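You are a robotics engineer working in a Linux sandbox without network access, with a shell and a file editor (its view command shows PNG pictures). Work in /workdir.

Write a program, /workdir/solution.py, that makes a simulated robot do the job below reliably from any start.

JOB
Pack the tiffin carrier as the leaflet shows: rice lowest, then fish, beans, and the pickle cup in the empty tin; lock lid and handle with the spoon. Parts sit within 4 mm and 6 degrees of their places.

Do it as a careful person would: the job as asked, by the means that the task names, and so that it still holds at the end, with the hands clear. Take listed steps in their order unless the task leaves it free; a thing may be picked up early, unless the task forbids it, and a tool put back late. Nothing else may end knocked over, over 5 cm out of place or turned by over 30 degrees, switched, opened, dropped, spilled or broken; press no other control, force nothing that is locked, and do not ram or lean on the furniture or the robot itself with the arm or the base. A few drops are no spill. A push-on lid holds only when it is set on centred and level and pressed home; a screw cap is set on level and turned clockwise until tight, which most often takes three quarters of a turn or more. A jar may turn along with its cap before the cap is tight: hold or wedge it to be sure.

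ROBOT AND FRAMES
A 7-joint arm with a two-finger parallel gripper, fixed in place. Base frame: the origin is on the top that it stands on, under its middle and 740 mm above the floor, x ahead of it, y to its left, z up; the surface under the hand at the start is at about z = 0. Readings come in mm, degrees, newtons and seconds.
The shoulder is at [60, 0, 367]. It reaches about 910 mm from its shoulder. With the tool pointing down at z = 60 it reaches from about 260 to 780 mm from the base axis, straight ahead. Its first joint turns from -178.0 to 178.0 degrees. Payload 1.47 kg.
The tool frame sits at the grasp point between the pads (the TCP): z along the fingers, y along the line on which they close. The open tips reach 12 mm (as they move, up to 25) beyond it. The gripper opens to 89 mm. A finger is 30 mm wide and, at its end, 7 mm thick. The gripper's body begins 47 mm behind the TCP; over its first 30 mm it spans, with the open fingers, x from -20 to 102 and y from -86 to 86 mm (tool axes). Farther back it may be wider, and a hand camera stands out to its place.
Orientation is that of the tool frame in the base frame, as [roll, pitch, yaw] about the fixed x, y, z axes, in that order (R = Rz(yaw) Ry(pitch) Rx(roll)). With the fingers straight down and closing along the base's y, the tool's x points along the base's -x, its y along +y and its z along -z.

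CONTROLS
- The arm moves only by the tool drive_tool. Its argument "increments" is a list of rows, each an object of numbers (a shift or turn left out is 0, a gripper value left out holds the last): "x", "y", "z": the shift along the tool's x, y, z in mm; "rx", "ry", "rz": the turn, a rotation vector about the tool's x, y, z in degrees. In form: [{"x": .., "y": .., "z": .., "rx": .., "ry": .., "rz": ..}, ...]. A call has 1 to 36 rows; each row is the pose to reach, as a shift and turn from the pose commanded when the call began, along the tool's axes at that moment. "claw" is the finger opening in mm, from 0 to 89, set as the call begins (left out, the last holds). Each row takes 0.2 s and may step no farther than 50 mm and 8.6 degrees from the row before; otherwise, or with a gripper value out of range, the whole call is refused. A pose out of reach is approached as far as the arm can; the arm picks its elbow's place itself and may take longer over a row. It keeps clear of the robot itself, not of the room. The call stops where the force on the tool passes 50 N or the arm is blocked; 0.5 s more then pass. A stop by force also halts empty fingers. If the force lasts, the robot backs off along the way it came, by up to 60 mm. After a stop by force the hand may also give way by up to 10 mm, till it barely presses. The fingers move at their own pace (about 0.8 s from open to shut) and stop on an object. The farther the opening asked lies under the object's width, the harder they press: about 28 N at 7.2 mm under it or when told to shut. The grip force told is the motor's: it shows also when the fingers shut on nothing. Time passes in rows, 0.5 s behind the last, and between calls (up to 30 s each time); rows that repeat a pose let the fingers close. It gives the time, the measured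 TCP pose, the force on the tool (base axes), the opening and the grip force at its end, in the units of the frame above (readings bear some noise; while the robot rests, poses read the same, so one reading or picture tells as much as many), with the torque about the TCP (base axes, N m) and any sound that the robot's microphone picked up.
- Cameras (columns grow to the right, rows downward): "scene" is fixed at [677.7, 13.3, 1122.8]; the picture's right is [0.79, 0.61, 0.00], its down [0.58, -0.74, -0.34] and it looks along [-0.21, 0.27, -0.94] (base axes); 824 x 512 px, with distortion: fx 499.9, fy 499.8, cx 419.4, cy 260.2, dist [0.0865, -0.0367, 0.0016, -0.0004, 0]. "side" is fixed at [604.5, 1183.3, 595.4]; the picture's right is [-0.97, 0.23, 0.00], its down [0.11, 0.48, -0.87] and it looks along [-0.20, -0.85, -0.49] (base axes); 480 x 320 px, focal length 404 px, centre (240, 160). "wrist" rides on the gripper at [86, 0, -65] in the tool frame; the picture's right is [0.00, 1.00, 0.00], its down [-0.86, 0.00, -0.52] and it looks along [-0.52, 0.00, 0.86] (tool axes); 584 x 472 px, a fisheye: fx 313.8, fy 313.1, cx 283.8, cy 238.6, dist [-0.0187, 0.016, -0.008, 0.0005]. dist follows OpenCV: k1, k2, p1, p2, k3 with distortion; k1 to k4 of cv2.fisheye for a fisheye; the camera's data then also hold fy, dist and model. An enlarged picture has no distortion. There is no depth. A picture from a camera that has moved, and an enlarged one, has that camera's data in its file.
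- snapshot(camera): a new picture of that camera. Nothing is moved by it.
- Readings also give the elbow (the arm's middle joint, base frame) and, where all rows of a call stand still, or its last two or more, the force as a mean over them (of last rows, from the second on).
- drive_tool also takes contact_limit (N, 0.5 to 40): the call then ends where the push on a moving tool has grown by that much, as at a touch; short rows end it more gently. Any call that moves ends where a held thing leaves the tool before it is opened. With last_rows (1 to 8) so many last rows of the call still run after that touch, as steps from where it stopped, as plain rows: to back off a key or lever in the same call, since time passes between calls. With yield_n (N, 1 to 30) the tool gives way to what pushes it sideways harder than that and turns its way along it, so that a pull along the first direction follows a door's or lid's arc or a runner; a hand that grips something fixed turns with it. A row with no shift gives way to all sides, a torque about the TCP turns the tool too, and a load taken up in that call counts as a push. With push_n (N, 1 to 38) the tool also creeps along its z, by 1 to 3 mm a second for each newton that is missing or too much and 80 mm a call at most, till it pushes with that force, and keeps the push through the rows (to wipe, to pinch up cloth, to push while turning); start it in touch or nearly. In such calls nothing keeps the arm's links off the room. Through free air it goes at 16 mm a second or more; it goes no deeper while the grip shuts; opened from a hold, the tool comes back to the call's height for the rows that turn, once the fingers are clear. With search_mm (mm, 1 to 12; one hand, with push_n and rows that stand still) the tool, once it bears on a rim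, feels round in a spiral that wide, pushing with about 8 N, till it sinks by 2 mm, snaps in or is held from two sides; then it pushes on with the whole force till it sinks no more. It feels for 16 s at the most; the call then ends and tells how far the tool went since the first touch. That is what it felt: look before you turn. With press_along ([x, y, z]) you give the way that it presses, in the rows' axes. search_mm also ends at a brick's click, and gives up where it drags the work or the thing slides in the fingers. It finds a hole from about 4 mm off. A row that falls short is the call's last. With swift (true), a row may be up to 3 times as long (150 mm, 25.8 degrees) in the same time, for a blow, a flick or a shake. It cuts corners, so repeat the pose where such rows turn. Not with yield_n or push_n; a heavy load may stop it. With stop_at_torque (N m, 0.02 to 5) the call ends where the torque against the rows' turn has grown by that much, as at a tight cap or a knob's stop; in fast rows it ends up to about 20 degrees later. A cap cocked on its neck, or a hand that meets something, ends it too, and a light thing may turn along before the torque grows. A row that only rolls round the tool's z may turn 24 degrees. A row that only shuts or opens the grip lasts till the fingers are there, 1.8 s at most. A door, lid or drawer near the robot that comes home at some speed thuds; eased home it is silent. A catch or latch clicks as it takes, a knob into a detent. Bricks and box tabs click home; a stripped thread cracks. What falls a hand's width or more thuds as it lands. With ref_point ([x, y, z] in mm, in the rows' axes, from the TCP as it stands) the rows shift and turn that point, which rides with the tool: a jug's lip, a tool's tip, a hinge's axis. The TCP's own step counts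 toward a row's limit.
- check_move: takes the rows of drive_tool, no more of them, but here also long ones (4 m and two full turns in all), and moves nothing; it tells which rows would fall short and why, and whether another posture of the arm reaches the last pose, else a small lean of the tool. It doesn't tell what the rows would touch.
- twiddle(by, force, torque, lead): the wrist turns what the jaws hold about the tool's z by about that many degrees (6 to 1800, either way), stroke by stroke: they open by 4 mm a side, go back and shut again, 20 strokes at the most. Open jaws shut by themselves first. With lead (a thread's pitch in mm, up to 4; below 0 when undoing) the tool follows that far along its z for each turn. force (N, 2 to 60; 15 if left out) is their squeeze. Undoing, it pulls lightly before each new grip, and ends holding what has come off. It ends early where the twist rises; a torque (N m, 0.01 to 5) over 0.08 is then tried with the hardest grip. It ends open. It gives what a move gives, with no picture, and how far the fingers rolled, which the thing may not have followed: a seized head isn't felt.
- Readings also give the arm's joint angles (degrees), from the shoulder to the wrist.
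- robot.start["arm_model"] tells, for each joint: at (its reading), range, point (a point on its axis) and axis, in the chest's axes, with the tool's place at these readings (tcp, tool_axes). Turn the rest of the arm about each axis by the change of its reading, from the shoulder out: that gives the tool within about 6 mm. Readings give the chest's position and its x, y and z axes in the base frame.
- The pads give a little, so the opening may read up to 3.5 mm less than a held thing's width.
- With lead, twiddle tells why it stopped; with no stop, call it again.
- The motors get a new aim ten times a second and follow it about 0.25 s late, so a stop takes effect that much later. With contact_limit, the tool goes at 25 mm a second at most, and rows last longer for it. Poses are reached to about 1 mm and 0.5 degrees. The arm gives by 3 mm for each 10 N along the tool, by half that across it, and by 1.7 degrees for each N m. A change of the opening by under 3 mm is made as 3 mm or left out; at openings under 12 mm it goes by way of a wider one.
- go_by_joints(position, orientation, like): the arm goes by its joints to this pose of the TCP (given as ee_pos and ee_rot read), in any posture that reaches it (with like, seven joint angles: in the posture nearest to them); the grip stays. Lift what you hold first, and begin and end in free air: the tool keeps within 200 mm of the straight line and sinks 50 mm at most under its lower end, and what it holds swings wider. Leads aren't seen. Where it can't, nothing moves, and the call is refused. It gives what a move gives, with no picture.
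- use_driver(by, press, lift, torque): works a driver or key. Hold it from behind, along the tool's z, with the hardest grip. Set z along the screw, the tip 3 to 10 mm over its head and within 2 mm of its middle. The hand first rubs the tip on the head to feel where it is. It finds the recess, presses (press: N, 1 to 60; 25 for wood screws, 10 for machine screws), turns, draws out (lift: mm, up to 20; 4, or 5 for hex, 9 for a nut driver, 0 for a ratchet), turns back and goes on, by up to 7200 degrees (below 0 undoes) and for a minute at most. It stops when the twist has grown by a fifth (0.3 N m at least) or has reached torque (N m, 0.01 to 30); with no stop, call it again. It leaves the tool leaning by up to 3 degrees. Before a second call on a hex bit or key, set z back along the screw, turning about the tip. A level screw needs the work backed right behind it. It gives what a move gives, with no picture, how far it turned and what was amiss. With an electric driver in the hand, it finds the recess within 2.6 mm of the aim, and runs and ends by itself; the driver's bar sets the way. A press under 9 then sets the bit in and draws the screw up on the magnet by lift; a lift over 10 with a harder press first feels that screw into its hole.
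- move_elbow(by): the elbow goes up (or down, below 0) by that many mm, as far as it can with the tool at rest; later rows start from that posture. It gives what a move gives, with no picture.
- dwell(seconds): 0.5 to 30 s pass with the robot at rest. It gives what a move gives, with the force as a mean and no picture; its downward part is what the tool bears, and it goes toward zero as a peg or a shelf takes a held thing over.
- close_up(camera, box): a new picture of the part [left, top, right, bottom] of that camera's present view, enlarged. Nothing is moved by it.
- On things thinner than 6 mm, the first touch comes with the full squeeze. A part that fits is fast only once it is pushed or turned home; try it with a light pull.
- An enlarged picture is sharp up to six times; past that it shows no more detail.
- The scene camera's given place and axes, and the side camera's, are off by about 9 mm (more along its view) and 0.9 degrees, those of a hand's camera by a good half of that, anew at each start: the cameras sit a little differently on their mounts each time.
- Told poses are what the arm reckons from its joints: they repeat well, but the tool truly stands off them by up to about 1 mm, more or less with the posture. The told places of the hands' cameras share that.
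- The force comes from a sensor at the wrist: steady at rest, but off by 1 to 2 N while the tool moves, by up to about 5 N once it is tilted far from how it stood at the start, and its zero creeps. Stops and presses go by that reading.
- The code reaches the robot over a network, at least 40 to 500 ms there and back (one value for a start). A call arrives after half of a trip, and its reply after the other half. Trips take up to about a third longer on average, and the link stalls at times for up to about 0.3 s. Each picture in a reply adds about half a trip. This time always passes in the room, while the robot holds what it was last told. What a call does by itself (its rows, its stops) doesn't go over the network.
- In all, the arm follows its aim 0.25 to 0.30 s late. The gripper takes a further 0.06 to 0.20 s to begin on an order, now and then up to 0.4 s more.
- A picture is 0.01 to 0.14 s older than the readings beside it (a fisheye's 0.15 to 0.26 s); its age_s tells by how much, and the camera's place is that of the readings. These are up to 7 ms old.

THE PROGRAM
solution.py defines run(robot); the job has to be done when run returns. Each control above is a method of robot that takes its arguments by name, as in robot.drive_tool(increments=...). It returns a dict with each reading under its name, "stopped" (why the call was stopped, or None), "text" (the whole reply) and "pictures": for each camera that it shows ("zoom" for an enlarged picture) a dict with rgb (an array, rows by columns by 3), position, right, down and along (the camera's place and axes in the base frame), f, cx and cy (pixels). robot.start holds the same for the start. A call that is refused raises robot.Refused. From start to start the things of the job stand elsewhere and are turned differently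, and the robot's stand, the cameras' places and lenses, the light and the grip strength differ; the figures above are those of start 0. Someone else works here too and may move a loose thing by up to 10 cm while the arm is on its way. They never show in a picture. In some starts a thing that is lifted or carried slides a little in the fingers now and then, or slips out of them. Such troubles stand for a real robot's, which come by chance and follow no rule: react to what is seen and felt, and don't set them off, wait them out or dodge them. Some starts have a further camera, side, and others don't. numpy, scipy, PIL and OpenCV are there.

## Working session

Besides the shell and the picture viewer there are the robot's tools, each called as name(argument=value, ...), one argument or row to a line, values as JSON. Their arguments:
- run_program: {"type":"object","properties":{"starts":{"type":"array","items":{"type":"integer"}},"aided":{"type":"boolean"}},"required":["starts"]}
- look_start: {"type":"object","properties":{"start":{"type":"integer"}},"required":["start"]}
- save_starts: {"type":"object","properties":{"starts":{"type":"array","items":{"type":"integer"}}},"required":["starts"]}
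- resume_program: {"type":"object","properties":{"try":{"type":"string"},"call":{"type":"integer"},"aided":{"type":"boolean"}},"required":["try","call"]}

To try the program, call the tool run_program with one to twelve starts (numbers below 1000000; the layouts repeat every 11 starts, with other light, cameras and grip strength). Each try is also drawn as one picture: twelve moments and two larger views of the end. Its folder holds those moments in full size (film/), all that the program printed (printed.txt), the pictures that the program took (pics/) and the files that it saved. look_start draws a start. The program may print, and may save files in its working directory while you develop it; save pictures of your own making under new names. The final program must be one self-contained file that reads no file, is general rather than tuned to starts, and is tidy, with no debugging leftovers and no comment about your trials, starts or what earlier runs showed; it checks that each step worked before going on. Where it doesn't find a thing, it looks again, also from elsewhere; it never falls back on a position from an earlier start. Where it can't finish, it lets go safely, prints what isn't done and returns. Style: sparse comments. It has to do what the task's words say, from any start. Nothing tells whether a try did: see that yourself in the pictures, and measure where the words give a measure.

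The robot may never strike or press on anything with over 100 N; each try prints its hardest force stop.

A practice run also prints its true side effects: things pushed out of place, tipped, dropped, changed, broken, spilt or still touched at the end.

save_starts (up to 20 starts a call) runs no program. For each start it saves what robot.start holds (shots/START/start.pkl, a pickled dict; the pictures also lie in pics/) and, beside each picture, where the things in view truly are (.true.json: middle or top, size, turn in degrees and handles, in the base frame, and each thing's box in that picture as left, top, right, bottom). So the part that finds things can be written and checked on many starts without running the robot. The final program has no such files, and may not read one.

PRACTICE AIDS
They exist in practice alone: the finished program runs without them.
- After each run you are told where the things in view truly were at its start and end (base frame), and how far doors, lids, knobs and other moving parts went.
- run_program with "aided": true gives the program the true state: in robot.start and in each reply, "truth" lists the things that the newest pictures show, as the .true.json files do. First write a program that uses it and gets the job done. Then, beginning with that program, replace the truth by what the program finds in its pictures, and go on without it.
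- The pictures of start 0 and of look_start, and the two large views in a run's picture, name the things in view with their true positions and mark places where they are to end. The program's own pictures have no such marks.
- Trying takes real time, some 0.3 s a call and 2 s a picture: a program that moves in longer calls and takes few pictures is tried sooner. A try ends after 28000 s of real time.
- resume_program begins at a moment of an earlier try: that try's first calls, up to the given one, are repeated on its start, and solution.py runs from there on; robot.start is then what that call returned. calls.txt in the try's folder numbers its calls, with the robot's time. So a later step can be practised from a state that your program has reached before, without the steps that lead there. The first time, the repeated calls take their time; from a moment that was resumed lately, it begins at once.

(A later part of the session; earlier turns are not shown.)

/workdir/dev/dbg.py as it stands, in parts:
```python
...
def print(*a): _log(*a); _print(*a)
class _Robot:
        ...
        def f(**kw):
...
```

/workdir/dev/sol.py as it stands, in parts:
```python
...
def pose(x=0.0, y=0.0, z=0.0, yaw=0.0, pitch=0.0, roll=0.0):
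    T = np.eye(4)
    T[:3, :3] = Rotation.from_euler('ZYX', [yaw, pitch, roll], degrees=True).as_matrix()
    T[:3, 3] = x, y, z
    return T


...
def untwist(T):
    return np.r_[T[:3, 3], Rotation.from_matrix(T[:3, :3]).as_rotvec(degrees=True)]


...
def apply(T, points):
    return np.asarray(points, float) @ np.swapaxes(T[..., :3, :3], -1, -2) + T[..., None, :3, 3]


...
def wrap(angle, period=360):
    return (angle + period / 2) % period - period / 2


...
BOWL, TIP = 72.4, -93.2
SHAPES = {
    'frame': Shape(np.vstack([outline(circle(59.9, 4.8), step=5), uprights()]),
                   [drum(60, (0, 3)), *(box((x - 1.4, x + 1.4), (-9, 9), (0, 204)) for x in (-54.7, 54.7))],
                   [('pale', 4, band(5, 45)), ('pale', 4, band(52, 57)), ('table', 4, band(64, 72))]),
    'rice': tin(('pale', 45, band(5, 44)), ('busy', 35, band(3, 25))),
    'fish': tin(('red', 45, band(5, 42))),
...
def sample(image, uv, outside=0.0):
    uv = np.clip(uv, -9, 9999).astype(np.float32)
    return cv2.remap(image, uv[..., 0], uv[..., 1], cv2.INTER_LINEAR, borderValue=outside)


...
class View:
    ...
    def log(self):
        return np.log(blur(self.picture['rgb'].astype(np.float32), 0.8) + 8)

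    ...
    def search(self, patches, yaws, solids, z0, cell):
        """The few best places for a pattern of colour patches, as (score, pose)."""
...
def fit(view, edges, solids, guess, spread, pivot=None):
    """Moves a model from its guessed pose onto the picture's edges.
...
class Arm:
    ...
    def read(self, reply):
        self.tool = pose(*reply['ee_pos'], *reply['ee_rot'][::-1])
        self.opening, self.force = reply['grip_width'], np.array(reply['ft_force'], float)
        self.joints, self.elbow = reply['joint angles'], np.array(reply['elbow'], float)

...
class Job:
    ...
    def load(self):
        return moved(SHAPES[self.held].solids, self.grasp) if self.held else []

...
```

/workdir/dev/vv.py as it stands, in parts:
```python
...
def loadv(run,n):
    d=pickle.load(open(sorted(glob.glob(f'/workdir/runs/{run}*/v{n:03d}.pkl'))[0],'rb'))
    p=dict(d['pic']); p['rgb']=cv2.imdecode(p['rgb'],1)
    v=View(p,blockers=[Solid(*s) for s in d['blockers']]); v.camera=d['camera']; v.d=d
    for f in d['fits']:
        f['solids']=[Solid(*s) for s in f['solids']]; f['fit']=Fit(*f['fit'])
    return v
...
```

```bash
cd /workdir; W=220 dev/lg 031_start81 'take spoon' | grep -v 'search v' | head -120
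```

```text
[323 881] take spoon polar [-58.2 510.5 35.2 4.4 -0.2 -0.2] grip [ 72.4 0. 21. 0. 0. 180. ]
[326 894] measure spoon v117 0.81 [ 285.8 -375.4 14.2 -53.8 0.2 -0.1] ([287.0, -376.0], 15.0, -54.0, 0)
[333 909] grasp spoon v118 0.75 d=1.2 off [-0.7 0.4 0.6 0.2 0. 0.4] at [ 285.7 -375.2 34.1 -54.3 0.1 -0.1] ([287.0, -376.0], 35.0, -54.0, 0) F [-0.2 0. -0.6] w 28.8
[335 917] measure frame v119 0.39 [ 488.4 -241.7 -0.5 140.7] ([489.0, -240.0], 0.0, 141.0, 0)
[337 917] measure frame v121 0.40 [ 488.5 -241.7 -0.3 140.8] ([489.0, -240.0], 0.0, 141.0, 0)
[339 926] measure frame v122 0.41 [ 488.7 -241.6 0.4 140.6] ([489.0, -240.0], 0.0, 141.0, 0)
[341 926] measure frame v124 0.42 [ 488.8 -241.7 0.3 140.7] ([489.0, -240.0], 0.0, 141.0, 0)
[343 937] measure frame v125 0.42 [ 486.8 -243.2 -0.3 140.7] ([489.0, -240.0], 0.0, 141.0, 0)
[344 937] Trouble: the frame is not to be seen.
[344 937] set down spoon [ 285.8 -375.4 14.2 -53.8 0.2 -0.1] polar [-58.2 510.9 35.6 4.8 0.2 -0.3] w 28.8
[346 948] ! drive_tool touch row 13 [] [329.4, -434.4, 35.1] F [0.0, 0.0, -0.2] w 28.8 q [-36. 42. -21. 115. 30. 28. -25.]
[346 948] let go spoon [ 71.9 232.8 14. 165.1 0.4 0.1] F [ 0. 0. -0.2] w 28.8 q [-36. 42. -21. 115. 30. 28. -25.]
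[351 960] measure frame v127 0.40 [ 487.2 -241.2 -1. 140.7] ([489.0, -240.0], 0.0, 141.0, 0)
[353 960] measure frame v129 0.41 [ 485.7 -242.7 0.3 140.7] ([489.0, -240.0], 0.0, 141.0, 0)
[355 960] survey {}
[358 981] measure spoon v133 0.92 [ 286.6 -375.5 27.6 -54.3 -0.5 179.9] ([287.0, -376.0], 15.0, -54.0, 0)
[360 981] measure rest v135 0.69 [ 279.3 -366.7 -0. 126.1] ([280.0, -366.0], 0.0, -54.0, 0)
[363 990] measure rest v137 0.66 [ 278.9 -366.7 -0.2 126. ] ([280.0, -366.0], 0.0, -54.0, 0)
[363 990] take spoon polar [-58.2 515.5 38.7 3.9 34.5 -0.1] grip [ 77.2 0. -10.4 -0. -35. 0. ]
[366 1000] measure spoon v138 0.86 [ 285.4 -374. 27.2 -54.2 -1.8 -179.9] ([287.0, -376.0], 15.0, -54.0, 0)
[372 1014] set down spoon [ 498.4 -438.4 -2.5 -140. 0. 0. ] polar [-42.9 622.4 158.6 82.9 -74. -0. ] w 28.8
[381 1045] let go spoon [-113.9 243.2 -33.5 -100.4 -73.2 179.7] F [ 0. -0.1 -0.7] w 28.8 q [ -67. 62. 4. 74. 39. 62. -129.]
[387 1059] measure frame v139 0.41 [ 487.6 -241.7 -0.8 140.8] ([489.0, -240.0], 0.0, 141.0, 0)
[389 1059] measure frame v141 0.40 [ 485.8 -242.7 0.3 140.7] ([489.0, -240.0], 0.0, 141.0, 0)
[391 1059] survey {}
[394 1081] measure spoon v145 0.88 [ 497.4 -437.7 7.2 -137.3 -0.2 -179.9] ([497.0, -438.0], 0.0, -137.0, 180)
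[397 1091] measure rest v147 0.81 [ 278.8 -366.9 -0.3 125.9] ([280.0, -366.0], 0.0, -54.0, 0)
[397 1091] take spoon polar [-45.9 618.4 29.5 -91.4 -0.2 0.1] grip [ 10. -0. -22.2 0. 0. -0. ]
[400 1101] measure spoon v148 0.95 [ 498.1 -437.3 6.5 -137.3 -0.1 179.9] ([497.0, -438.0], 0.0, -137.0, 180)
[405 1114] ! drive_tool touch row 9 [] [490.7, -444.4, 25.0] F [-0.2, 0.3, 0.1] w 24.4 q [-49. 55. 3. 87. -4. 38. 94.]
[407 1118] set down spoon [ 286.4 -377.4 26.2 -54.1 0. 180. ] polar [-58.9 450.1 48.4 4.8 -0. -0. ] w 8.8
[409 1128] ! drive_tool touch row 15 [] [292.4, -385.7, 45.3] F [0.4, 0.0, -0.3] w 8.8 q [-80. 32. 18. 130. -27. 21. 14.]
[409 1128] let go spoon [ 70.4 234.5 26.7 165.3 -0.3 -179.9] F [ 0.4 0. -0.3] w 8.8 q [-80. 32. 18. 130. -27. 21. 14.]
[413 1138] measure frame v149 0.38 [ 487.9 -241.5 -1. 140.8] ([489.0, -240.0], 0.0, 141.0, 0)
[415 1138] measure frame v151 0.40 [ 486.2 -242.6 0. 140.7] ([489.0, -240.0], 0.0, 141.0, 0)
[417 1138] survey {}
[420 1159] measure spoon v155 0.91 [ 286.2 -377.2 26.9 -53.9 -0.4 180. ] ([287.0, -378.0], 20.0, -54.0, 180)
[422 1159] measure rest v157 0.70 [ 279.3 -366.9 0.1 126. ] ([280.0, -367.0], 0.0, -54.0, 0)
[425 1168] measure rest v159 0.68 [ 279.6 -366.8 -0.1 126.1] ([280.0, -367.0], 0.0, -54.0, 0)
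[425 1168] take spoon polar [ -58.3 516.7 37.8 -175.6 -34.6 0. ] grip [ 77.2 0. -10.4 180. 35. -0. ]
[429 1183] measure spoon v160 0.90 [ 286.1 -377.4 26.9 -53.9 -0.1 179.9] ([287.0, -378.0], 20.0, -54.0, 180)
[435 1197] set down spoon [404.7 -60.8 -2.5 60. 0. 0. ] polar [-13.6 342.8 158.6 73.6 74. -0. ] w 28.8
[447 1239] let go spoon [ 194.5 -182.2 -33.7 98.6 -73.1 -179.5] F [ 0.1 0.3 -0.3] w 8.0 q [ 2. 39. 13. 118. -40. 61. -14.]
[455 1258] measure frame v161 0.40 [ 487.9 -241.5 -1. 140.8] ([489.0, -240.0], 0.0, 141.0, 0)
[457 1258] measure frame v163 0.41 [ 485.9 -242.6 0.3 140.7] ([489.0, -240.0], 0.0, 141.0, 0)
[459 1258] survey {}
[462 1281] measure spoon v167 0.72 [402.7 -47.6 -3.3 62.9 -1.9 -0.3] ([403.0, -47.0], -5.0, 63.0, 2)
[465 1291] measure rest v169 0.79 [ 279. -368.1 -0.4 126.6] ([279.0, -368.0], 0.0, -54.0, 0)
[465 1291] take spoon polar [ -6.5 348.8 29.8 69.4 -1.9 -0.3] grip [ 10. 0. 32.8 0. 0. 180. ]
[468 1303] measure spoon v170 0.85 [403. -48.1 -3.1 63. -1.7 -0.2] ([403.0, -47.0], -5.0, 63.0, 2)
[473 1316] ! drive_tool touch row 11 [] [407.8, -40.4, 25.7] F [0.3, 0.2, -0.2] w 24.0 q [ -7. 26. 2. 151. 15. 2. -82.]
[475 1320] set down spoon [ 286.8 -378.5 14. -53.4 0. 0. ] polar [-58.9 451.2 46.7 5.5 0. -0. ] w 8.8
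[478 1336] ! drive_tool touch row 13 [] [293.3, -386.6, 46.4] F [-0.2, 0.4, 0.0] w 8.8 q [-29. 35. -26. 129. 38. 24. -33.]
[478 1336] let go spoon [ 68.7 233.7 17.9 165.9 0.2 0.2] F [-0.2 0.4 0. ] w 8.8 q [-29. 35. -26. 129. 38. 24. -33.]
[482 1345] measure frame v171 0.41 [ 488. -241.7 -1.1 140.8] ([489.0, -240.0], 0.0, 141.0, 0)
[484 1345] measure frame v173 0.41 [ 486.1 -242.9 0.2 140.7] ([489.0, -240.0], 0.0, 141.0, 0)
[486 1345] survey {}
[489 1366] measure spoon v177 0.92 [ 286.8 -379.2 27.7 -53.3 -0.5 179.9] ([288.0, -379.0], 15.0, -53.0, 0)
[491 1366] measure rest v179 0.70 [ 278.8 -368.3 0.1 126.5] ([279.0, -367.0], 0.0, -54.0, 0)
[494 1375] measure rest v181 0.66 [ 278.8 -367.8 -0.2 126.5] ([279.0, -367.0], 0.0, -54.0, 0)
[494 1375] take spoon polar [ -58.3 518.7 38.7 -175.1 -34.5 0.1] grip [ 77.2 0. -10.4 180. 35. -0. ]
[498 1389] measure spoon v182 0.91 [ 287.1 -378.8 28. -53.3 -0.7 179.7] ([288.0, -379.0], 15.0, -53.0, 0)
[504 1403] set down spoon [295.6 109.9 -2.5 20. 0. 0. ] polar [ 25.5 236.9 158.6 -5.5 74. -0. ] w 28.8
[507 1414] ! drive_tool stopped in row 9: the held thing left the tool [] [316.0, -131.8, 165.9] F [0.6, 0.0, -0.9] w 0.0 q [ -6. -16. -32. 162. 14. 36. 64.]
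[507 1414] Trouble: the arm was stopped.
[507 1414] let go spoon [191.3 62.8 98.5 -73. -52.2 179.5] F [ 0.6 0. -0.9] w 0.0 q [ -6. -16. -32. 162. 14. 36. 64.]
[511 1424] measure frame v183 0.41 [ 487.8 -241.9 -0.9 140.8] ([489.0, -240.0], 0.0, 141.0, 0)
[513 1424] measure frame v185 0.41 [ 486.2 -242.9 -0. 140.7] ([489.0, -240.0], 0.0, 141.0, 0)
[515 1424] survey {'spoon': ([314.0, -216.0], 32)}
[517 1447] move_elbow [-40. -27. -20. 162. 7. 41. -84.]
[519 1447] measure spoon v189 0.90 [ 310. -207.2 7.1 32. -0.2 -179.9] ([311.0, -206.0], 0.0, 32.0, 180)
[522 1456] measure rest v191 0.82 [ 279. -367.6 -0.2 126.5] ([279.0, -367.0], 0.0, -54.0, 0)
[522 1456] take spoon polar [-38. 328. 29.4 70. -0.2 0.1] grip [ 10. -0. -22.2 0. 0. -0. ]
[525 1467] measure spoon v192 0.92 [ 310.2 -207.6 6.6 32. -0. -179.5] ([311.0, -206.0], 0.0, 32.0, 180)
[529 1478] ! drive_tool touch row 8 [] [318.3, -202.3, 25.5] F [0.0, 0.1, -0.8] w 24.4 q [-37. 24. -0. 154. 4. 2. -73.]
[531 1482] set down spoon [ 286.7 -378.1 26.2 -53.5 0. 180. ] polar [-58.9 450.8 48.4 5.4 0. -0. ] w 8.8
[533 1493] ! drive_tool touch row 14 [] [293.1, -385.6, 45.3] F [0.1, 0.3, -0.6] w 8.8 q [-39. 32. -17. 130. 25. 21. -23.]
[533 1493] let go spoon [ 69.5 234.5 26.4 165.4 -0.1 179.6] F [ 0.1 0.3 -0.6] w 8.8 q [-39. 32. -17. 130. 25. 21. -23.]
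[537 1503] measure frame v193 0.40 [ 487.7 -241.5 -1. 140.8] ([489.0, -240.0], 0.0, 141.0, 0)
[539 1503] measure frame v195 0.41 [ 486.3 -242.5 -0.4 140.7] ([489.0, -240.0], 0.0, 141.0, 0)
[541 1503] survey {}
[544 1524] measure spoon v199 0.91 [ 287.2 -379.2 27. -53.6 -0.4 180. ] ([288.0, -380.0], 20.0, -54.0, 180)
[546 1524] measure rest v201 0.70 [ 279.1 -368.8 0.2 126.5] ([280.0, -368.0], 0.0, -54.0, 0)
[549 1533] measure rest v203 0.67 [ 279.1 -368.7 -0.3 126.4] ([280.0, -368.0], 0.0, -54.0, 0)
[549 1533] take spoon polar [-58.3 518.9 37.9 4.7 34.6 -0. ] grip [ 77.2 0. -10.4 -0. -35. 0. ]
[552 1542] measure spoon v204 0.89 [ 286.5 -378.5 27.3 -53.5 -0. -180. ] ([288.0, -380.0], 20.0, -54.0, 180)
[558 1557] set down spoon [ 498.4 -438.4 -2.5 -140. 0. 0. ] polar [-42.9 622.4 158.6 82.9 -74. -0. ] w 28.8
[567 1587] let go spoon [-114.9 243. -34.2 -100. -73.2 179.5] F [ 0.3 -0.1 -0.9] w 28.8 q [ -70. 62. 8. 74. 35. 60. -128.]
[573 1601] measure frame v205 0.40 [ 486.5 -242.2 -0.7 140.7] ([489.0, -240.0], 0.0, 141.0, 0)
[575 1601] measure frame v207 0.40 [ 485.9 -242.5 0.4 140.7] ([489.0, -240.0], 0.0, 141.0, 0)
[577 1601] survey {}
[580 1624] measure spoon v211 0.74 [ 498.1 -438.3 -2.8 -139.4 -2.1 0.1] ([498.0, -438.0], -5.0, -139.0, 2)
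[583 1633] measure rest v213 0.82 [ 279.2 -368.7 -0.3 126.4] ([279.0, -368.0], 0.0, -54.0, 0)
[583 1633] take spoon polar [-45.8 619. 30.3 86.4 2.1 -0.1] grip [ 10. -0. 32.8 180. 0. 180. ]
[586 1644] measure spoon v214 0.69 [ 498. -438.4 -3.6 -139.5 -2.4 0. ] ([498.0, -438.0], -5.0, -139.0, 2)
[591 1656] ! drive_tool touch row 10 [] [490.9, -444.4, 25.7] F [0.4, 0.4, -0.5] w 24.4 q [-52. 55. 8. 86. -15. 40. -76.]
[593 1661] set down spoon [ 271.5 -358.2 14. 126.4 0. 0. ] polar [-59.6 406. 46.7 6. 0. -0. ] w 8.8
[595 1673] ! drive_tool touch row 15 [] [265.3, -349.4, 42.8] F [0.3, 0.0, -0.5] w 8.8 q [-50. 27. -7. 140. 13. 14. -15.]
[595 1673] let go spoon [ 94.3 228.7 13.9 -14.4 -0.1 0.1] F [ 0.3 0. -0.5] w 8.8 q [-50. 27. -7. 140. 13. 14. -15.]
[599 1682] measure frame v215 0.40 [ 487.6 -241.6 -1. 140.8] ([489.0, -240.0], 0.0, 141.0, 0)
[601 1682] measure frame v217 0.39 [ 487. -242.1 -1. 139.6] ([489.0, -240.0], 0.0, 141.0, 0)
[603 1682] survey {}
[606 1703] measure spoon v221 0.75 [ 271.1 -358.1 13.4 126.2 -0.5 0.1] ([271.0, -357.0], 15.0, 126.0, 0)
[608 1703] measure rest v223 0.70 [ 279.2 -368.4 -0.1 126.5] ([280.0, -368.0], 0.0, -54.0, 0)
[608 1703] take spoon polar [ -60.7 343.9 35. -173.1 -0.5 0.1] grip [ 72.4 0. 21. 0. 0. 180. ]
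[612 1720] measure spoon v224 0.67 [ 271.6 -358.5 13.5 126.2 -0.3 0.2] ([271.0, -357.0], 15.0, 126.0, 0)
[619 1734] grasp spoon v225 0.62 d=2.3 off [ 0.1 -0.1 0.9 0.2 -0.1 0.7] at [ 271.8 -358.9 32.9 125.5 -0. 0. ] ([271.0, -358.0], 35.0, 125.0, 0) F [ 0.2 -0.1 -1.1] w 28.8
[622 1749] measure frame v226 0.38 [ 488.3 -241.9 -0.8 141.1] ([489.0, -240.0], 0.0, 141.0, 0)
[624 1749] measure frame v228 0.41 [ 488.6 -241.7 -0.3 140.6] ([489.0, -240.0], 0.0, 141.0, 0)
[626 1758] measure frame v229 0.57 [ 489.2 -241.8 -0.2 140.8] ([489.0, -240.0], 0.0, 141.0, 0)
[627 1758] grasp spoon v230 0.64 d=0.9 off [-0.4 0.4 0.8 0.1 0.1 0.6] at [ 448.8 -349.1 262.4 -39. -15.3 -0.3] ([449.0, -349.0], 239.0, -39.0, 15) F [-0.4 0. -1.2] w 28.8
[632 1770] grasp spoon v231 0.65 d=0.9 off [-0.4 0.2 0.8 0.2 0.3 0.8] at [ 618.9 -348.1 217.3 -39.4 -15.2 0.1] ([619.0, -348.0], 194.0, -39.0, 15) F [-0.1 0.1 -1.1] w 28.8
[636 1776] window v232 0.54 [ 489.6 -241.4 0.4 140.8] polar [-32.6 723. 257.2 -6.1 -14.9 -0.3]
[641 1784] grasp spoon v233 0.64 d=0.7 off [-0.2 0.4 0.3 0.1 0.4 0.8] at [ 608.5 -338.6 214.8 -39.4 -14.8 0. ] ([609.0, -338.0], 192.0, -39.0, 15) F [-0.3 -0.1 -1.2] w 28.8
[650 1805] grasp spoon v234 0.66 d=0.7 off [-0.4 0.1 0.6 0.1 0.6 0.7] at [ 527. -272. 187.2 -38.9 -0.1 -0.2] ([528.0, -273.0], 188.0, -39.0, 0) F [ 0. -0.1 -1.2] w 28.8
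[656 1821] let go spoon [ -12.8 -1.5 187.5 -179.6 0. -0.2] F [ 0. 0.3 -1. ] w 28.8 q [-52. 31. 26. 99. -16. 55. 18.]
[660 1830] measure frame v235 0.62 [ 489.4 -240.2 0.2 140.8] ([489.0, -240.0], 0.0, 141.0, 0)
[661 1830] seat v236 0.68 [ 1.1 0.9 -0. -0. 0.1 0.5]
[661 1830] The carrier is packed and locked.
[661 1830] real time 1838
```

```bash
cd /workdir/dev; cat vv.py; python3 vv.py 031_start81 119 108 133 114
```

```text
import sys,pickle,glob; sys.path.insert(0,'/workdir/dev')
from tv import *
def loadv(run,n):
    d=pickle.load(open(sorted(glob.glob(f'/workdir/runs/{run}*/v{n:03d}.pkl'))[0],'rb'))
    p=dict(d['pic']); p['rgb']=cv2.imdecode(p['rgb'],1)
    v=View(p,blockers=[Solid(*s) for s in d['blockers']]); v.camera=d['camera']; v.d=d
    for f in d['fits']:
        f['solids']=[Solid(*s) for s in f['solids']]; f['fit']=Fit(*f['fit'])
    return v
if __name__=='__main__':
    run=sys.argv[1]; ims=[]
    for a in sys.argv[2:]:
        n,_,i=a.partition(':'); v=loadv(run,int(n)); F=v.d['fits']
        k=min(760/v.size[0],620/v.size[1])
        if F and i!='r':
            f=F[int(i or -1)]; ims.append(overlay(v,f['edges'],f['solids'],f['fit'],k,f"v{n} {f['who'][0]}"))
            print(n,f['who'],show(f['guess']),show(f['fit'].pose),f['fit'].support)
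        else: ims.append(cv2.resize(v.picture['rgb'][:,:,::-1],None,fx=k,fy=k,interpolation=cv2.INTER_CUBIC))
    tile(ims,min(len(ims),2),'/workdir/pics/o.png')
119 ['measure', 'new', 'sight', 'approach', 'thread'] [ 489.19 -240.52    0.    140.74    0.      0.  ] [ 488.36 -241.69   -0.54  140.69    0.      0.  ] 0.3864719409476543
108 ['measure', 'new', 'survey', 'fetch'] [ 489.19 -240.52    0.    140.74    0.      0.  ] [ 487.52 -241.72   -0.79  140.8     0.      0.  ] 0.40727551746604745
133 ['fit_best', 'lying', 'fit_spoon', 'fit_spoon', 'measure'] [ 286.62 -375.5    27.62  -54.27   -0.47  179.93] [ 286.63 -375.49   27.6   -54.26   -0.51  179.92] 0.9183376080030741
114 ['fit_best', 'lying', 'fit_spoon', 'fit_spoon', 'measure'] [ 286.02 -375.82   27.83  -53.87   -0.37  179.88] [ 286.02 -375.81   27.81  -53.86   -0.41  179.87] 0.9228074449961937
```

View /workdir/pics/o.png

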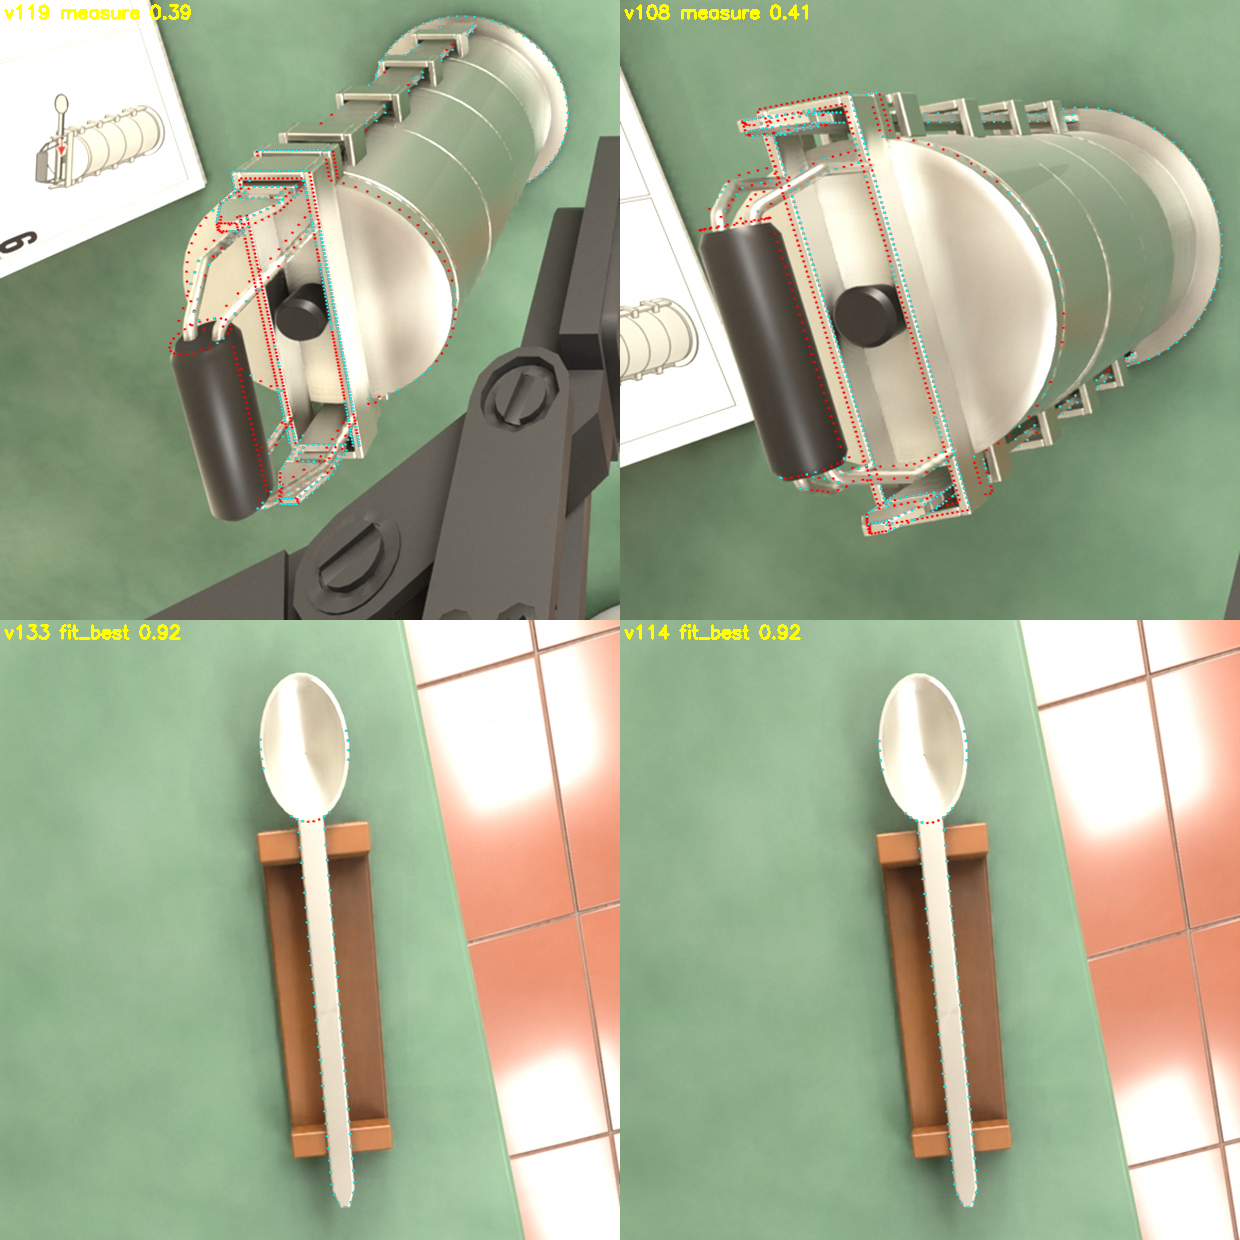

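```bash
cd /workdir/dev; cat tv.py | head -40; ls; cat > t_side.py <<'EOF'
import sys,pickle,glob,re; sys.path.insert(0,'/workdir/dev')
from vv import *
rows=[]
for d in sorted(glob.glob('/workdir/runs/0[1-9][0-9]_start*')):
    try: L=open(d+'/log.txt').read()
    except: continue
    for m in re.finditer(r'measure spoon v(\d+) .*',L):
        try: v=loadv(d.split('/')[-1]+'/../'+d.split('/')[-1],int(m[1]))
        except Exception as e: continue
        F=v.d['fits']
        if len(F)<8: continue
        t=v.d['truth'].get('spoon')
        ends=[i for i,f in enumerate(F) if max(f['spread'])<=1]
        if len(ends)<2: continue
        r,w=F[ends[0]]['fit'],F[ends[1]]['fit']
        rows.append((d.split('/')[-1],int(m[1]),t,r.support,w.support,r.pose,w.pose))
        print(d.split('/')[-1],m[1],t,'%.2f %.2f  d=%.2f'%(r.support,w.support,w.support-r.support), 'rim %.1f %.1f'%(apply(r.pose,[(BOWL,0,8)])[0,2],apply(w.pose,[(BOWL,0,8)])[0,2]))
pickle.dump(rows,open('side.pkl','wb'))
EOF
python3 t_side.py
```

```text
import sys,pickle,time; sys.path.insert(0,'/workdir/dev')
from sol import *; from lay import layout,SH
np.set_printoptions(precision=2,suppress=True,linewidth=170)
def load(f,he=None):
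    d=pickle.load(open(f,'rb')); v=View(d['pic']); T=pose(*d['p']); T[:3,:3]=d['R']; v.tool=T; v.d=d
    if he is not None:
        Rt=d['R']; v.camera=v.told.copy(); v.camera[:3,3]+=Rt@he[:3]; v.camera[:3,:3]=Rt@Rotation.from_rotvec(he[3:6],degrees=True).as_matrix()@Rt.T@v.told[:3,:3]
    return v
def overlay(v,edges,solids,f,k=1.5,txt=''):
    im=cv2.resize(v.picture['rgb'][:,:,::-1],None,fx=k,fy=k,interpolation=cv2.INTER_CUBIC)
    e=shifted(edges,f.pose); e=e[v.sees(e[:,:3],moved(solids,f.pose))]
    if len(e):
        uv,n,s=trace(v,e)
        for p in uv: cv2.circle(im,tuple(np.round(((p+.5)*k-.5)*16).astype(int)),10,(0,0,255),-1,cv2.LINE_AA,4)
    if len(f.edges):
        for p in trace(v,shifted(f.edges,f.pose))[0]: cv2.circle(im,tuple(np.round(((p+.5)*k-.5)*16).astype(int)),10,(255,255,0),-1,cv2.LINE_AA,4)
    cv2.putText(im,txt+' %.2f'%f.support,(4,18),0,.6,(0,255,255),2)
    return im
def tile(ims,cols,f):
    h=max(i.shape[0] for i in ims); w=max(i.shape[1] for i in ims)
    ims=[cv2.copyMakeBorder(i,0,h-i.shape[0],0,w-i.shape[1],0) for i in ims]
    while len(ims)%cols: ims.append(ims[0]*0)
    cv2.imwrite(f,np.vstack([np.hstack(ims[i:i+cols]) for i in range(0,len(ims),cols)]))
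def show(T): return np.r_[T[:3,3],Rotation.from_matrix(T[:3,:3]).as_euler('ZYX',degrees=True)]
build.py
bundle.py
cal.py
col.py
dbg.py
ed.py
ex1.py
ex10.py
ex2.py
ex3.py
ex4.py
ex5.py
ex6.py
ex7.py
ex8.py
ex9.py
ex_base.py
he5.npy
lay.py
lg
meas.py
mont.py
r1.py
r2.py
r3.py
resume.py
slips.py
sol.py
src_013
src_015
src_018
src_029
sumry.py
t_coarse.py
t_edge.py
t_fit.py
t_han.py
t_han2.py
t_hand.py
t_l4.py
t_plan.py
t_plate.py
t_pre.py
t_res.py
t_rest.py
t_route.py
t_sight.py
t_sp.py
t_sp2.py
t_sp3.py
t_sp4.py
t_sp5.py
t_x.py
t_y.py
tv.py
vv.py
023_start12 77 ([557.0, -99.0], 15.0, 53.0, 0) 0.87 0.85  d=-0.02 rim 21.3 1.0
025_start12 42 ([557.0, -99.0], 15.0, 53.0, 0) 0.88 0.85  d=-0.02 rim 21.2 4.5
026_start17 5 ([650.0, 51.0], 0.0, 160.0, 180) 0.53 0.76  d=0.23 rim 5.7 -1.0
026_start17 13 ([554.0, -67.0], 20.0, 55.0, 180) 0.61 0.89  d=0.28 rim 14.5 19.0
026_start17 21 ([306.0, -89.0], -5.0, -17.0, 2) 0.84 0.86  d=0.02 rim 7.1 0.2
026_start17 29 ([210.0, -319.0], -5.0, -60.0, 2) 0.80 0.87  d=0.07 rim 6.8 0.2
026_start17 38 ([129.0, -354.0], -5.0, -124.0, 2) 0.86 0.89  d=0.03 rim 7.0 -0.2
026_start17 47 ([-71.0, -323.0], -5.0, 157.0, 2) 0.82 0.87  d=0.05 rim 7.1 0.4
026_start17 56 ([-224.0, -197.0], -5.0, 128.0, 2) 0.30 0.51  d=0.21 rim 6.7 -0.5
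026_start17 57 ([-224.0, -197.0], -5.0, 128.0, 2) 0.27 0.47  d=0.20 rim 11.0 3.6
026_start17 68 ([-224.0, -197.0], -5.0, 128.0, 2) 0.37 0.57  d=0.20 rim 13.8 -0.3
026_start17 69 ([-224.0, -197.0], -5.0, 128.0, 2) 0.23 0.50  d=0.28 rim 11.8 -0.3
026_start17 74 ([-224.0, -197.0], -5.0, 128.0, 2) 0.45 0.56  d=0.12 rim 10.9 -0.3
026_start17 75 ([-224.0, -197.0], -5.0, 128.0, 2) 0.24 0.42  d=0.18 rim 7.9 -0.1
026_start17 80 ([-224.0, -197.0], -5.0, 128.0, 2) 0.32 0.56  d=0.24 rim 7.2 -0.5
026_start17 81 ([-224.0, -197.0], -5.0, 128.0, 2) 0.18 0.47  d=0.28 rim 8.1 -0.4
026_start17 86 ([-224.0, -197.0], -5.0, 128.0, 2) 0.31 0.56  d=0.25 rim 6.7 3.6
026_start17 87 ([-224.0, -197.0], -5.0, 128.0, 2) 0.23 0.49  d=0.26 rim 12.1 3.6
026_start17 92 ([-224.0, -197.0], -5.0, 128.0, 2) 0.32 0.60  d=0.28 rim 6.4 0.3
026_start17 93 ([-224.0, -197.0], -5.0, 128.0, 2) 0.22 0.42  d=0.20 rim 11.7 0.5
026_start17 98 ([-224.0, -197.0], -5.0, 128.0, 2) 0.31 0.58  d=0.27 rim 6.9 0.0
026_start17 99 ([-224.0, -197.0], -5.0, 128.0, 2) 0.23 0.48  d=0.25 rim 8.0 -0.3
026_start17 104 ([-224.0, -197.0], -5.0, 128.0, 2) 0.31 0.56  d=0.24 rim 6.6 3.5
026_start17 105 ([-224.0, -197.0], -5.0, 128.0, 2) 0.22 0.44  d=0.22 rim 11.8 -0.6
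026_start17 110 ([-224.0, -197.0], -5.0, 128.0, 2) 0.33 0.57  d=0.24 rim 10.3 -0.2
026_start17 111 ([-224.0, -197.0], -5.0, 128.0, 2) 0.21 0.42  d=0.21 rim 7.8 -0.2
026_start17 116 ([-224.0, -197.0], -5.0, 128.0, 2) 0.30 0.55  d=0.25 rim 6.7 -0.6
026_start17 117 ([-224.0, -197.0], -5.0, 128.0, 2) 0.24 0.48  d=0.24 rim 11.3 -0.1
026_start17 122 ([-224.0, -197.0], -5.0, 128.0, 2) 0.29 0.56  d=0.27 rim 10.7 -0.4
026_start17 123 ([-224.0, -197.0], -5.0, 128.0, 2) 0.25 0.43  d=0.18 rim 7.4 -0.3
026_start17 128 ([-224.0, -197.0], -5.0, 128.0, 2) 0.31 0.59  d=0.28 rim 6.6 0.3
026_start17 129 ([-224.0, -197.0], -5.0, 128.0, 2) 0.28 0.42  d=0.14 rim 7.5 0.0
026_start17 134 ([-224.0, -197.0], -5.0, 128.0, 2) 0.31 0.55  d=0.24 rim 6.9 -0.1
026_start17 135 ([-224.0, -197.0], -5.0, 128.0, 2) 0.23 0.49  d=0.26 rim 8.0 -0.1
026_start17 140 ([-224.0, -197.0], -5.0, 128.0, 2) 0.32 0.55  d=0.23 rim 6.5 3.4
026_start17 141 ([-224.0, -197.0], -5.0, 128.0, 2) 0.24 0.45  d=0.20 rim 7.9 -0.5
026_start17 146 ([-224.0, -197.0], -5.0, 128.0, 2) 0.31 0.57  d=0.26 rim 6.4 -0.1
026_start17 147 ([-224.0, -197.0], -5.0, 128.0, 2) 0.23 0.45  d=0.22 rim 7.9 -0.0
026_start17 152 ([-224.0, -197.0], -5.0, 128.0, 2) 0.32 0.56  d=0.25 rim 6.9 -0.3
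026_start17 153 ([-224.0, -197.0], -5.0, 128.0, 2) 0.27 0.43  d=0.16 rim 10.9 3.3
026_start17 158 ([-224.0, -197.0], -5.0, 128.0, 2) 0.38 0.56  d=0.18 rim 13.7 3.8
026_start17 159 ([-224.0, -197.0], -5.0, 128.0, 2) 0.27 0.46  d=0.19 rim 7.5 3.7
026_start17 164 ([-224.0, -197.0], -5.0, 128.0, 2) 0.35 0.56  d=0.21 rim 13.9 3.8
026_start17 165 ([-224.0, -197.0], -5.0, 128.0, 2) 0.22 0.40  d=0.18 rim 7.8 3.4
026_start17 170 ([-224.0, -197.0], -5.0, 128.0, 2) 0.36 0.59  d=0.23 rim 8.7 -0.4
026_start17 171 ([-224.0, -197.0], -5.0, 128.0, 2) 0.24 0.43  d=0.20 rim 7.9 -0.1
026_start17 176 ([-224.0, -197.0], -5.0, 128.0, 2) 0.32 0.55  d=0.23 rim 6.5 -0.5
026_start17 177 ([-224.0, -197.0], -5.0, 128.0, 2) 0.17 0.47  d=0.30 rim 7.7 -0.5
026_start17 182 ([-224.0, -197.0], -5.0, 128.0, 2) 0.32 0.59  d=0.27 rim 6.6 0.2
026_start17 183 ([-224.0, -197.0], -5.0, 128.0, 2) 0.29 0.41  d=0.12 rim 7.6 -0.1
027_start17 5 ([650.0, 51.0], 0.0, 160.0, 180) 0.51 0.75  d=0.24 rim 5.7 -1.0
027_start17 13 ([554.0, -68.0], 20.0, 55.0, 180) 0.61 0.90  d=0.28 rim 14.7 19.1
027_start17 23 ([658.0, 159.0], -5.0, -79.0, 2) 0.82 0.91  d=0.10 rim 7.2 3.9
027_start17 31 ([671.0, 54.0], -5.0, -103.0, 2) 0.81 0.89  d=0.09 rim 7.3 4.0
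027_start17 39 ([540.0, -88.0], 15.0, -125.0, 0) 0.82 0.89  d=0.07 rim 21.8 20.0
029_start51 111 ([356.0, 237.0], 15.0, 77.0, 0) 0.87 0.85  d=-0.02 rim 21.5 0.7
029_start52 101 ([522.0, -415.0], 15.0, -12.0, 0) 0.85 0.89  d=0.04 rim 21.7 20.1
029_start53 109 ([522.0, -75.0], 15.0, 42.0, 0) 0.88 0.90  d=0.03 rim 21.5 20.1
029_start54 114 ([529.0, 232.0], 15.0, 94.0, 0) 0.84 0.92  d=0.07 rim 21.8 20.7
029_start55 104 ([519.0, 228.0], 15.0, 80.0, 0) 0.85 0.88  d=0.03 rim 22.0 20.2
029_start56 99 ([557.0, -99.0], 15.0, 53.0, 0) 0.84 0.90  d=0.06 rim 21.2 20.1
029_start57 112 ([558.0, -9.0], 15.0, 38.0, 0) 0.84 0.89  d=0.06 rim 21.6 19.8
029_start58 102 ([617.0, 8.0], 15.0, 43.0, 0) 0.83 0.87  d=0.04 rim 21.8 20.3
029_start60 99 ([485.0, 263.0], 15.0, 83.0, 0) 0.81 0.88  d=0.08 rim 22.1 20.4
029_start61 104 ([553.0, -68.0], 15.0, 55.0, 0) 0.81 0.87  d=0.06 rim 21.6 20.3
031_start70 107 ([287.0, -376.0], 15.0, -54.0, 0) 0.82 0.82  d=0.00 rim 22.3 20.8
031_start81 114 ([287.0, -376.0], 15.0, -54.0, 0) 0.77 0.92  d=0.15 rim 22.2 20.3
031_start81 133 ([287.0, -376.0], 15.0, -54.0, 0) 0.76 0.92  d=0.16 rim 22.1 20.3
031_start81 145 ([497.0, -438.0], 0.0, -137.0, 180) 0.58 0.88  d=0.29 rim 5.0 -0.6
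031_start81 155 ([287.0, -378.0], 20.0, -54.0, 180) 0.63 0.91  d=0.28 rim 20.1 19.4
031_start81 167 ([403.0, -47.0], -5.0, 63.0, 2) 0.72 0.86  d=0.15 rim 7.2 4.0
031_start81 177 ([288.0, -379.0], 15.0, -53.0, 0) 0.76 0.92  d=0.16 rim 22.2 20.3
031_start81 189 ([311.0, -206.0], 0.0, 32.0, 180) 0.59 0.90  d=0.31 rim 5.5 -0.7
031_start81 199 ([288.0, -380.0], 20.0, -54.0, 180) 0.59 0.91  d=0.32 rim 15.6 19.5
031_start81 211 ([498.0, -438.0], -5.0, -139.0, 2) 0.74 0.89  d=0.16 rim 7.9 4.1
031_start81 221 ([271.0, -357.0], 15.0, 126.0, 0) 0.75 0.88  d=0.13 rim 22.0 19.9
```

```bash
cd /workdir/dev; cat > t_fr.py <<'EOF'
import sys,pickle,glob,re; sys.path.insert(0,'/workdir/dev')
from vv import *
import collections
S=collections.defaultdict(list)
for d in sorted(glob.glob('/workdir/runs/0[1-9][0-9]_start*')):
    if not re.search('/(018|029|031)_',d): continue
    try: L=open(d+'/log.txt').read()
    except: continue
    for m in re.finditer(r'measure frame v(\d+) .*',L):
        dd=pickle.load(open(f'{d}/v{int(m[1]):03d}.pkl','rb'))
        F=dd['fits']
        t=dd['truth']['frame']; P=F[-1]['fit'][0]
        err=norm(P[:2,3]-t[0])
        S[len(dd['packed'])].append((F[0]['fit'][1] if len(F)<=2 else F[-2]['fit'][1],F[-1]['fit'][1],err,d[-11:],int(m[1])))
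for k in sorted(S):
    a=np.array([s[:3] for s in S[k]])
    print(k,len(a),'composite',np.percentile(a[:,0],[0,2,10,50,90]),'final',np.percentile(a[:,1],[0,2,10,50,90]),'err',np.percentile(a[:,2],[50,90,100]))
    print('    ',[(round(s[0],2),round(s[1],2),round(s[2],1),s[3],s[4]) for s in sorted(S[k]) if not '81' in s[3]][:5])
pickle.dump(dict(S),open('fr.pkl','wb'))
EOF
python3 t_fr.py 2>&1 | sed 's/np.float64//g; s/np.float32//g'
```

```text
0 49 composite [0.48 0.53 0.58 0.64 0.69] final [0.48 0.53 0.58 0.64 0.69] err [0.81 1.81 2.74]
     [((0.48), (0.48), (1.9), '018_start16', 17), ((0.53), (0.53), (2.7), '018_start18', 17), ((0.55), (0.55), (1.0), '029_start56', 10), ((0.58), (0.58), (1.7), '029_start61', 10), ((0.58), (0.58), (0.1), '029_start57', 16)]
1 82 composite [0.45 0.48 0.53 0.59 0.64] final [0.51 0.55 0.61 0.67 0.71] err [0.73 1.42 2.05]
     [((0.45), (0.58), (0.6), '018_start21', 34), ((0.45), (0.53), (0.8), '018_start21', 28), ((0.5), (0.65), (0.9), '018_start13', 24), ((0.51), (0.6), (1.6), '029_start60', 22), ((0.51), (0.66), (0.7), '018_start11', 22)]
2 78 composite [0.44 0.45 0.52 0.6  0.67] final [0.54 0.56 0.6  0.65 0.71] err [0.64 1.46 2.1 ]
     [((0.44), (0.54), (1.5), '029_start54', 41), ((0.45), (0.56), (0.6), '018_start21', 46), ((0.45), (0.63), (0.9), '018_start20', 47), ((0.46), (0.62), (1.0), '029_start58', 34), ((0.47), (0.66), (0.8), '018_start20', 38)]
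3 68 composite [0.43 0.45 0.48 0.56 0.66] final [0.52 0.56 0.59 0.65 0.7 ] err [0.72 1.57 2.24]
     [((0.43), (0.57), (0.5), '018_start21', 58), ((0.45), (0.63), (1.7), '029_start58', 46), ((0.45), (0.59), (0.2), '029_start55', 50), ((0.46), (0.59), (0.4), '029_start60', 53), ((0.47), (0.65), (0.6), '018_start20', 50)]
4 70 composite [0.13 0.39 0.48 0.54 0.63] final [0.13 0.39 0.57 0.66 0.71] err [ 0.78  1.64 55.88]
     [((0.13), (0.13), (55.9), '029_start54', 74), ((0.37), (0.37), (0.1), '018_start26', 62), ((0.41), (0.42), (1.9), '029_start54', 73), ((0.42), (0.42), (2.1), '029_start54', 71), ((0.48), (0.56), (1.1), '029_start53', 66)]
5 85 composite [0.16 0.2  0.46 0.54 0.62] final [0.15 0.21 0.56 0.66 0.72] err [  0.85   1.65 234.85]
     [((0.16), (0.15), (217.9), '029_start51', 80), ((0.16), (0.16), (234.8), '018_start18', 74), ((0.21), (0.23), (47.9), '018_start18', 73), ((0.23), (0.24), (45.5), '029_start51', 79), ((0.34), (0.34), (1.5), '029_start51', 77)]
6 106 composite [0.17 0.45 0.51 0.57 0.64] final [0.21 0.51 0.59 0.65 0.71] err [ 1.11  2.52 48.08]
     [((0.17), (0.21), (48.1), '018_start18', 88), ((0.41), (0.41), (0.6), '018_start18', 86), ((0.44), (0.58), (0.5), '018_start20', 101), ((0.47), (0.53), (1.0), '029_start54', 105), ((0.47), (0.5), (1.1), '018_start18', 95)]
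7 99 composite [0.25 0.38 0.4  0.47 0.52] final [0.24 0.38 0.4  0.63 0.71] err [ 1.23  3.67 50.07]
     [((0.25), (0.24), (50.1), '018_start18', 103), ((0.39), (0.39), (2.5), '018_start18', 101), ((0.42), (0.42), (0.7), '018_start21', 122), ((0.42), (0.42), (1.6), '031_start70', 112), ((0.42), (0.57), (1.6), '031_start70', 114)]
8 20 composite [0.43 0.43 0.44 0.48 0.54] final [0.53 0.54 0.55 0.62 0.65] err [0.6  1.2  1.37]
     [((0.43), (0.66), (0.7), '029_start56', 111), ((0.43), (0.55), (0.6), '029_start58', 114), ((0.44), (0.6), (0.5), '029_start52', 117), ((0.45), (0.53), (1.2), '029_start58', 117), ((0.46), (0.62), (0.5), '018_start20', 122)]
```

```bash
cd /workdir/dev; cat > t_fr2.py <<'EOF'
import sys,pickle,glob,re; sys.path.insert(0,'/workdir/dev')
from vv import *
S=pickle.load(open('fr.pkl','rb'))
rng=np.random.default_rng(1)
for k in range(1,9):
    items=[s for s in sorted(S[k]) if s[2]<5]
    items=items[:10]+items[10::12]
    T=[];Fa=[]
    for s in items:
        v=loadv(s[3],s[4]); F=v.d['fits']
        f=F[0] if len(F)<=2 else [g for g in F if len(g['edges'])>len(SHAPES['frame'].edges)][-1]
        def go(g):
            r=fit(v,f['edges'],f['solids'],g,[3,3,.7,0,0,3]); r2=fit(v,SHAPES['frame'].edges,f['solids'],r.pose,[1,1,.5,0,0,1]); return r.support,r2.support,r2.pose
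        a,b,P=go(f['guess']); t=v.d['truth']['frame']
        T.append((a,b,norm(P[:2,3]-t[0])))
        for j in range(3):
            ang=rng.uniform(0,6.28); d=rng.uniform(10,70) if j<2 else 0
            a,b,Q=go(pose(d*np.cos(ang),d*np.sin(ang))@P@pose(yaw=rng.uniform(-20,20) if j<2 else rng.uniform(12,168)))
            e=untwist(inv(P)@Q); 
            if norm(e[:3])>3 or abs(wrap(e[5],180))>3: Fa.append((a,b,j))
    T=np.array(T);Fa=np.array(Fa)
    print(k,'true comp min %.2f final'%T[:,0].min(),np.sort(T[:,1])[:4],'err',np.sort(T[:,2])[-3:],'| false shift',np.sort(Fa[Fa[:,2]<2,0])[-2:],np.sort(Fa[Fa[:,2]<2,1])[-3:],'turn',np.sort(Fa[Fa[:,2]==2,0])[-2:],np.sort(Fa[Fa[:,2]==2,1])[-3:])
EOF
time python3 t_fr2.py
```

```text
1 true comp min 0.44 final [0.53 0.58 0.59 0.59] err [1.08 1.22 1.56] | false shift [0.32 0.33] [0.34 0.41 0.43] turn [0.36 0.37] [0.32 0.44 0.46]
2 true comp min 0.44 final [0.54 0.56 0.6  0.61] err [1.75 1.86 2.11] | false shift [0.31 0.36] [0.35 0.42 0.43] turn [0.44 0.49] [0.3  0.38 0.49]
3 true comp min 0.43 final [0.52 0.56 0.58 0.58] err [1.32 1.43 1.66] | false shift [0.35 0.37] [0.4  0.44 0.5 ] turn [0.36 0.39] [0.34 0.36 0.39]
4 true comp min 0.37 final [0.51 0.53 0.56 0.62] err [1.96 2.06 2.17] | false shift [0.26 0.3 ] [0.32 0.33 0.37] turn [0.35 0.38] [0.33 0.38 0.39]
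5 true comp min 0.34 final [0.31 0.46 0.54 0.57] err [1.73 1.76 1.81] | false shift [0.25 0.31] [0.32 0.32 0.4 ] turn [0.33 0.37] [0.31 0.33 0.43]
6 true comp min 0.42 final [0.51 0.53 0.54 0.55] err [1.51 1.59 2.94] | false shift [0.3  0.32] [0.31 0.32 0.36] turn [0.33 0.34] [0.29 0.3  0.44]
7 true comp min 0.37 final [0.51 0.58 0.6  0.6 ] err [1.74 1.84 1.87] | false shift [0.26 0.28] [0.29 0.32 0.44] turn [0.22 0.22] [0.34 0.36 0.38]
8 true comp min 0.43 final [0.55 0.57 0.57 0.57] err [1.   1.18 1.32] | false shift [0.27 0.3 ] [0.26 0.29 0.36] turn [0.21 0.22] [0.19 0.28 0.28]
real	1m38.277s
user	3m13.244s
sys	0m1.451s
```

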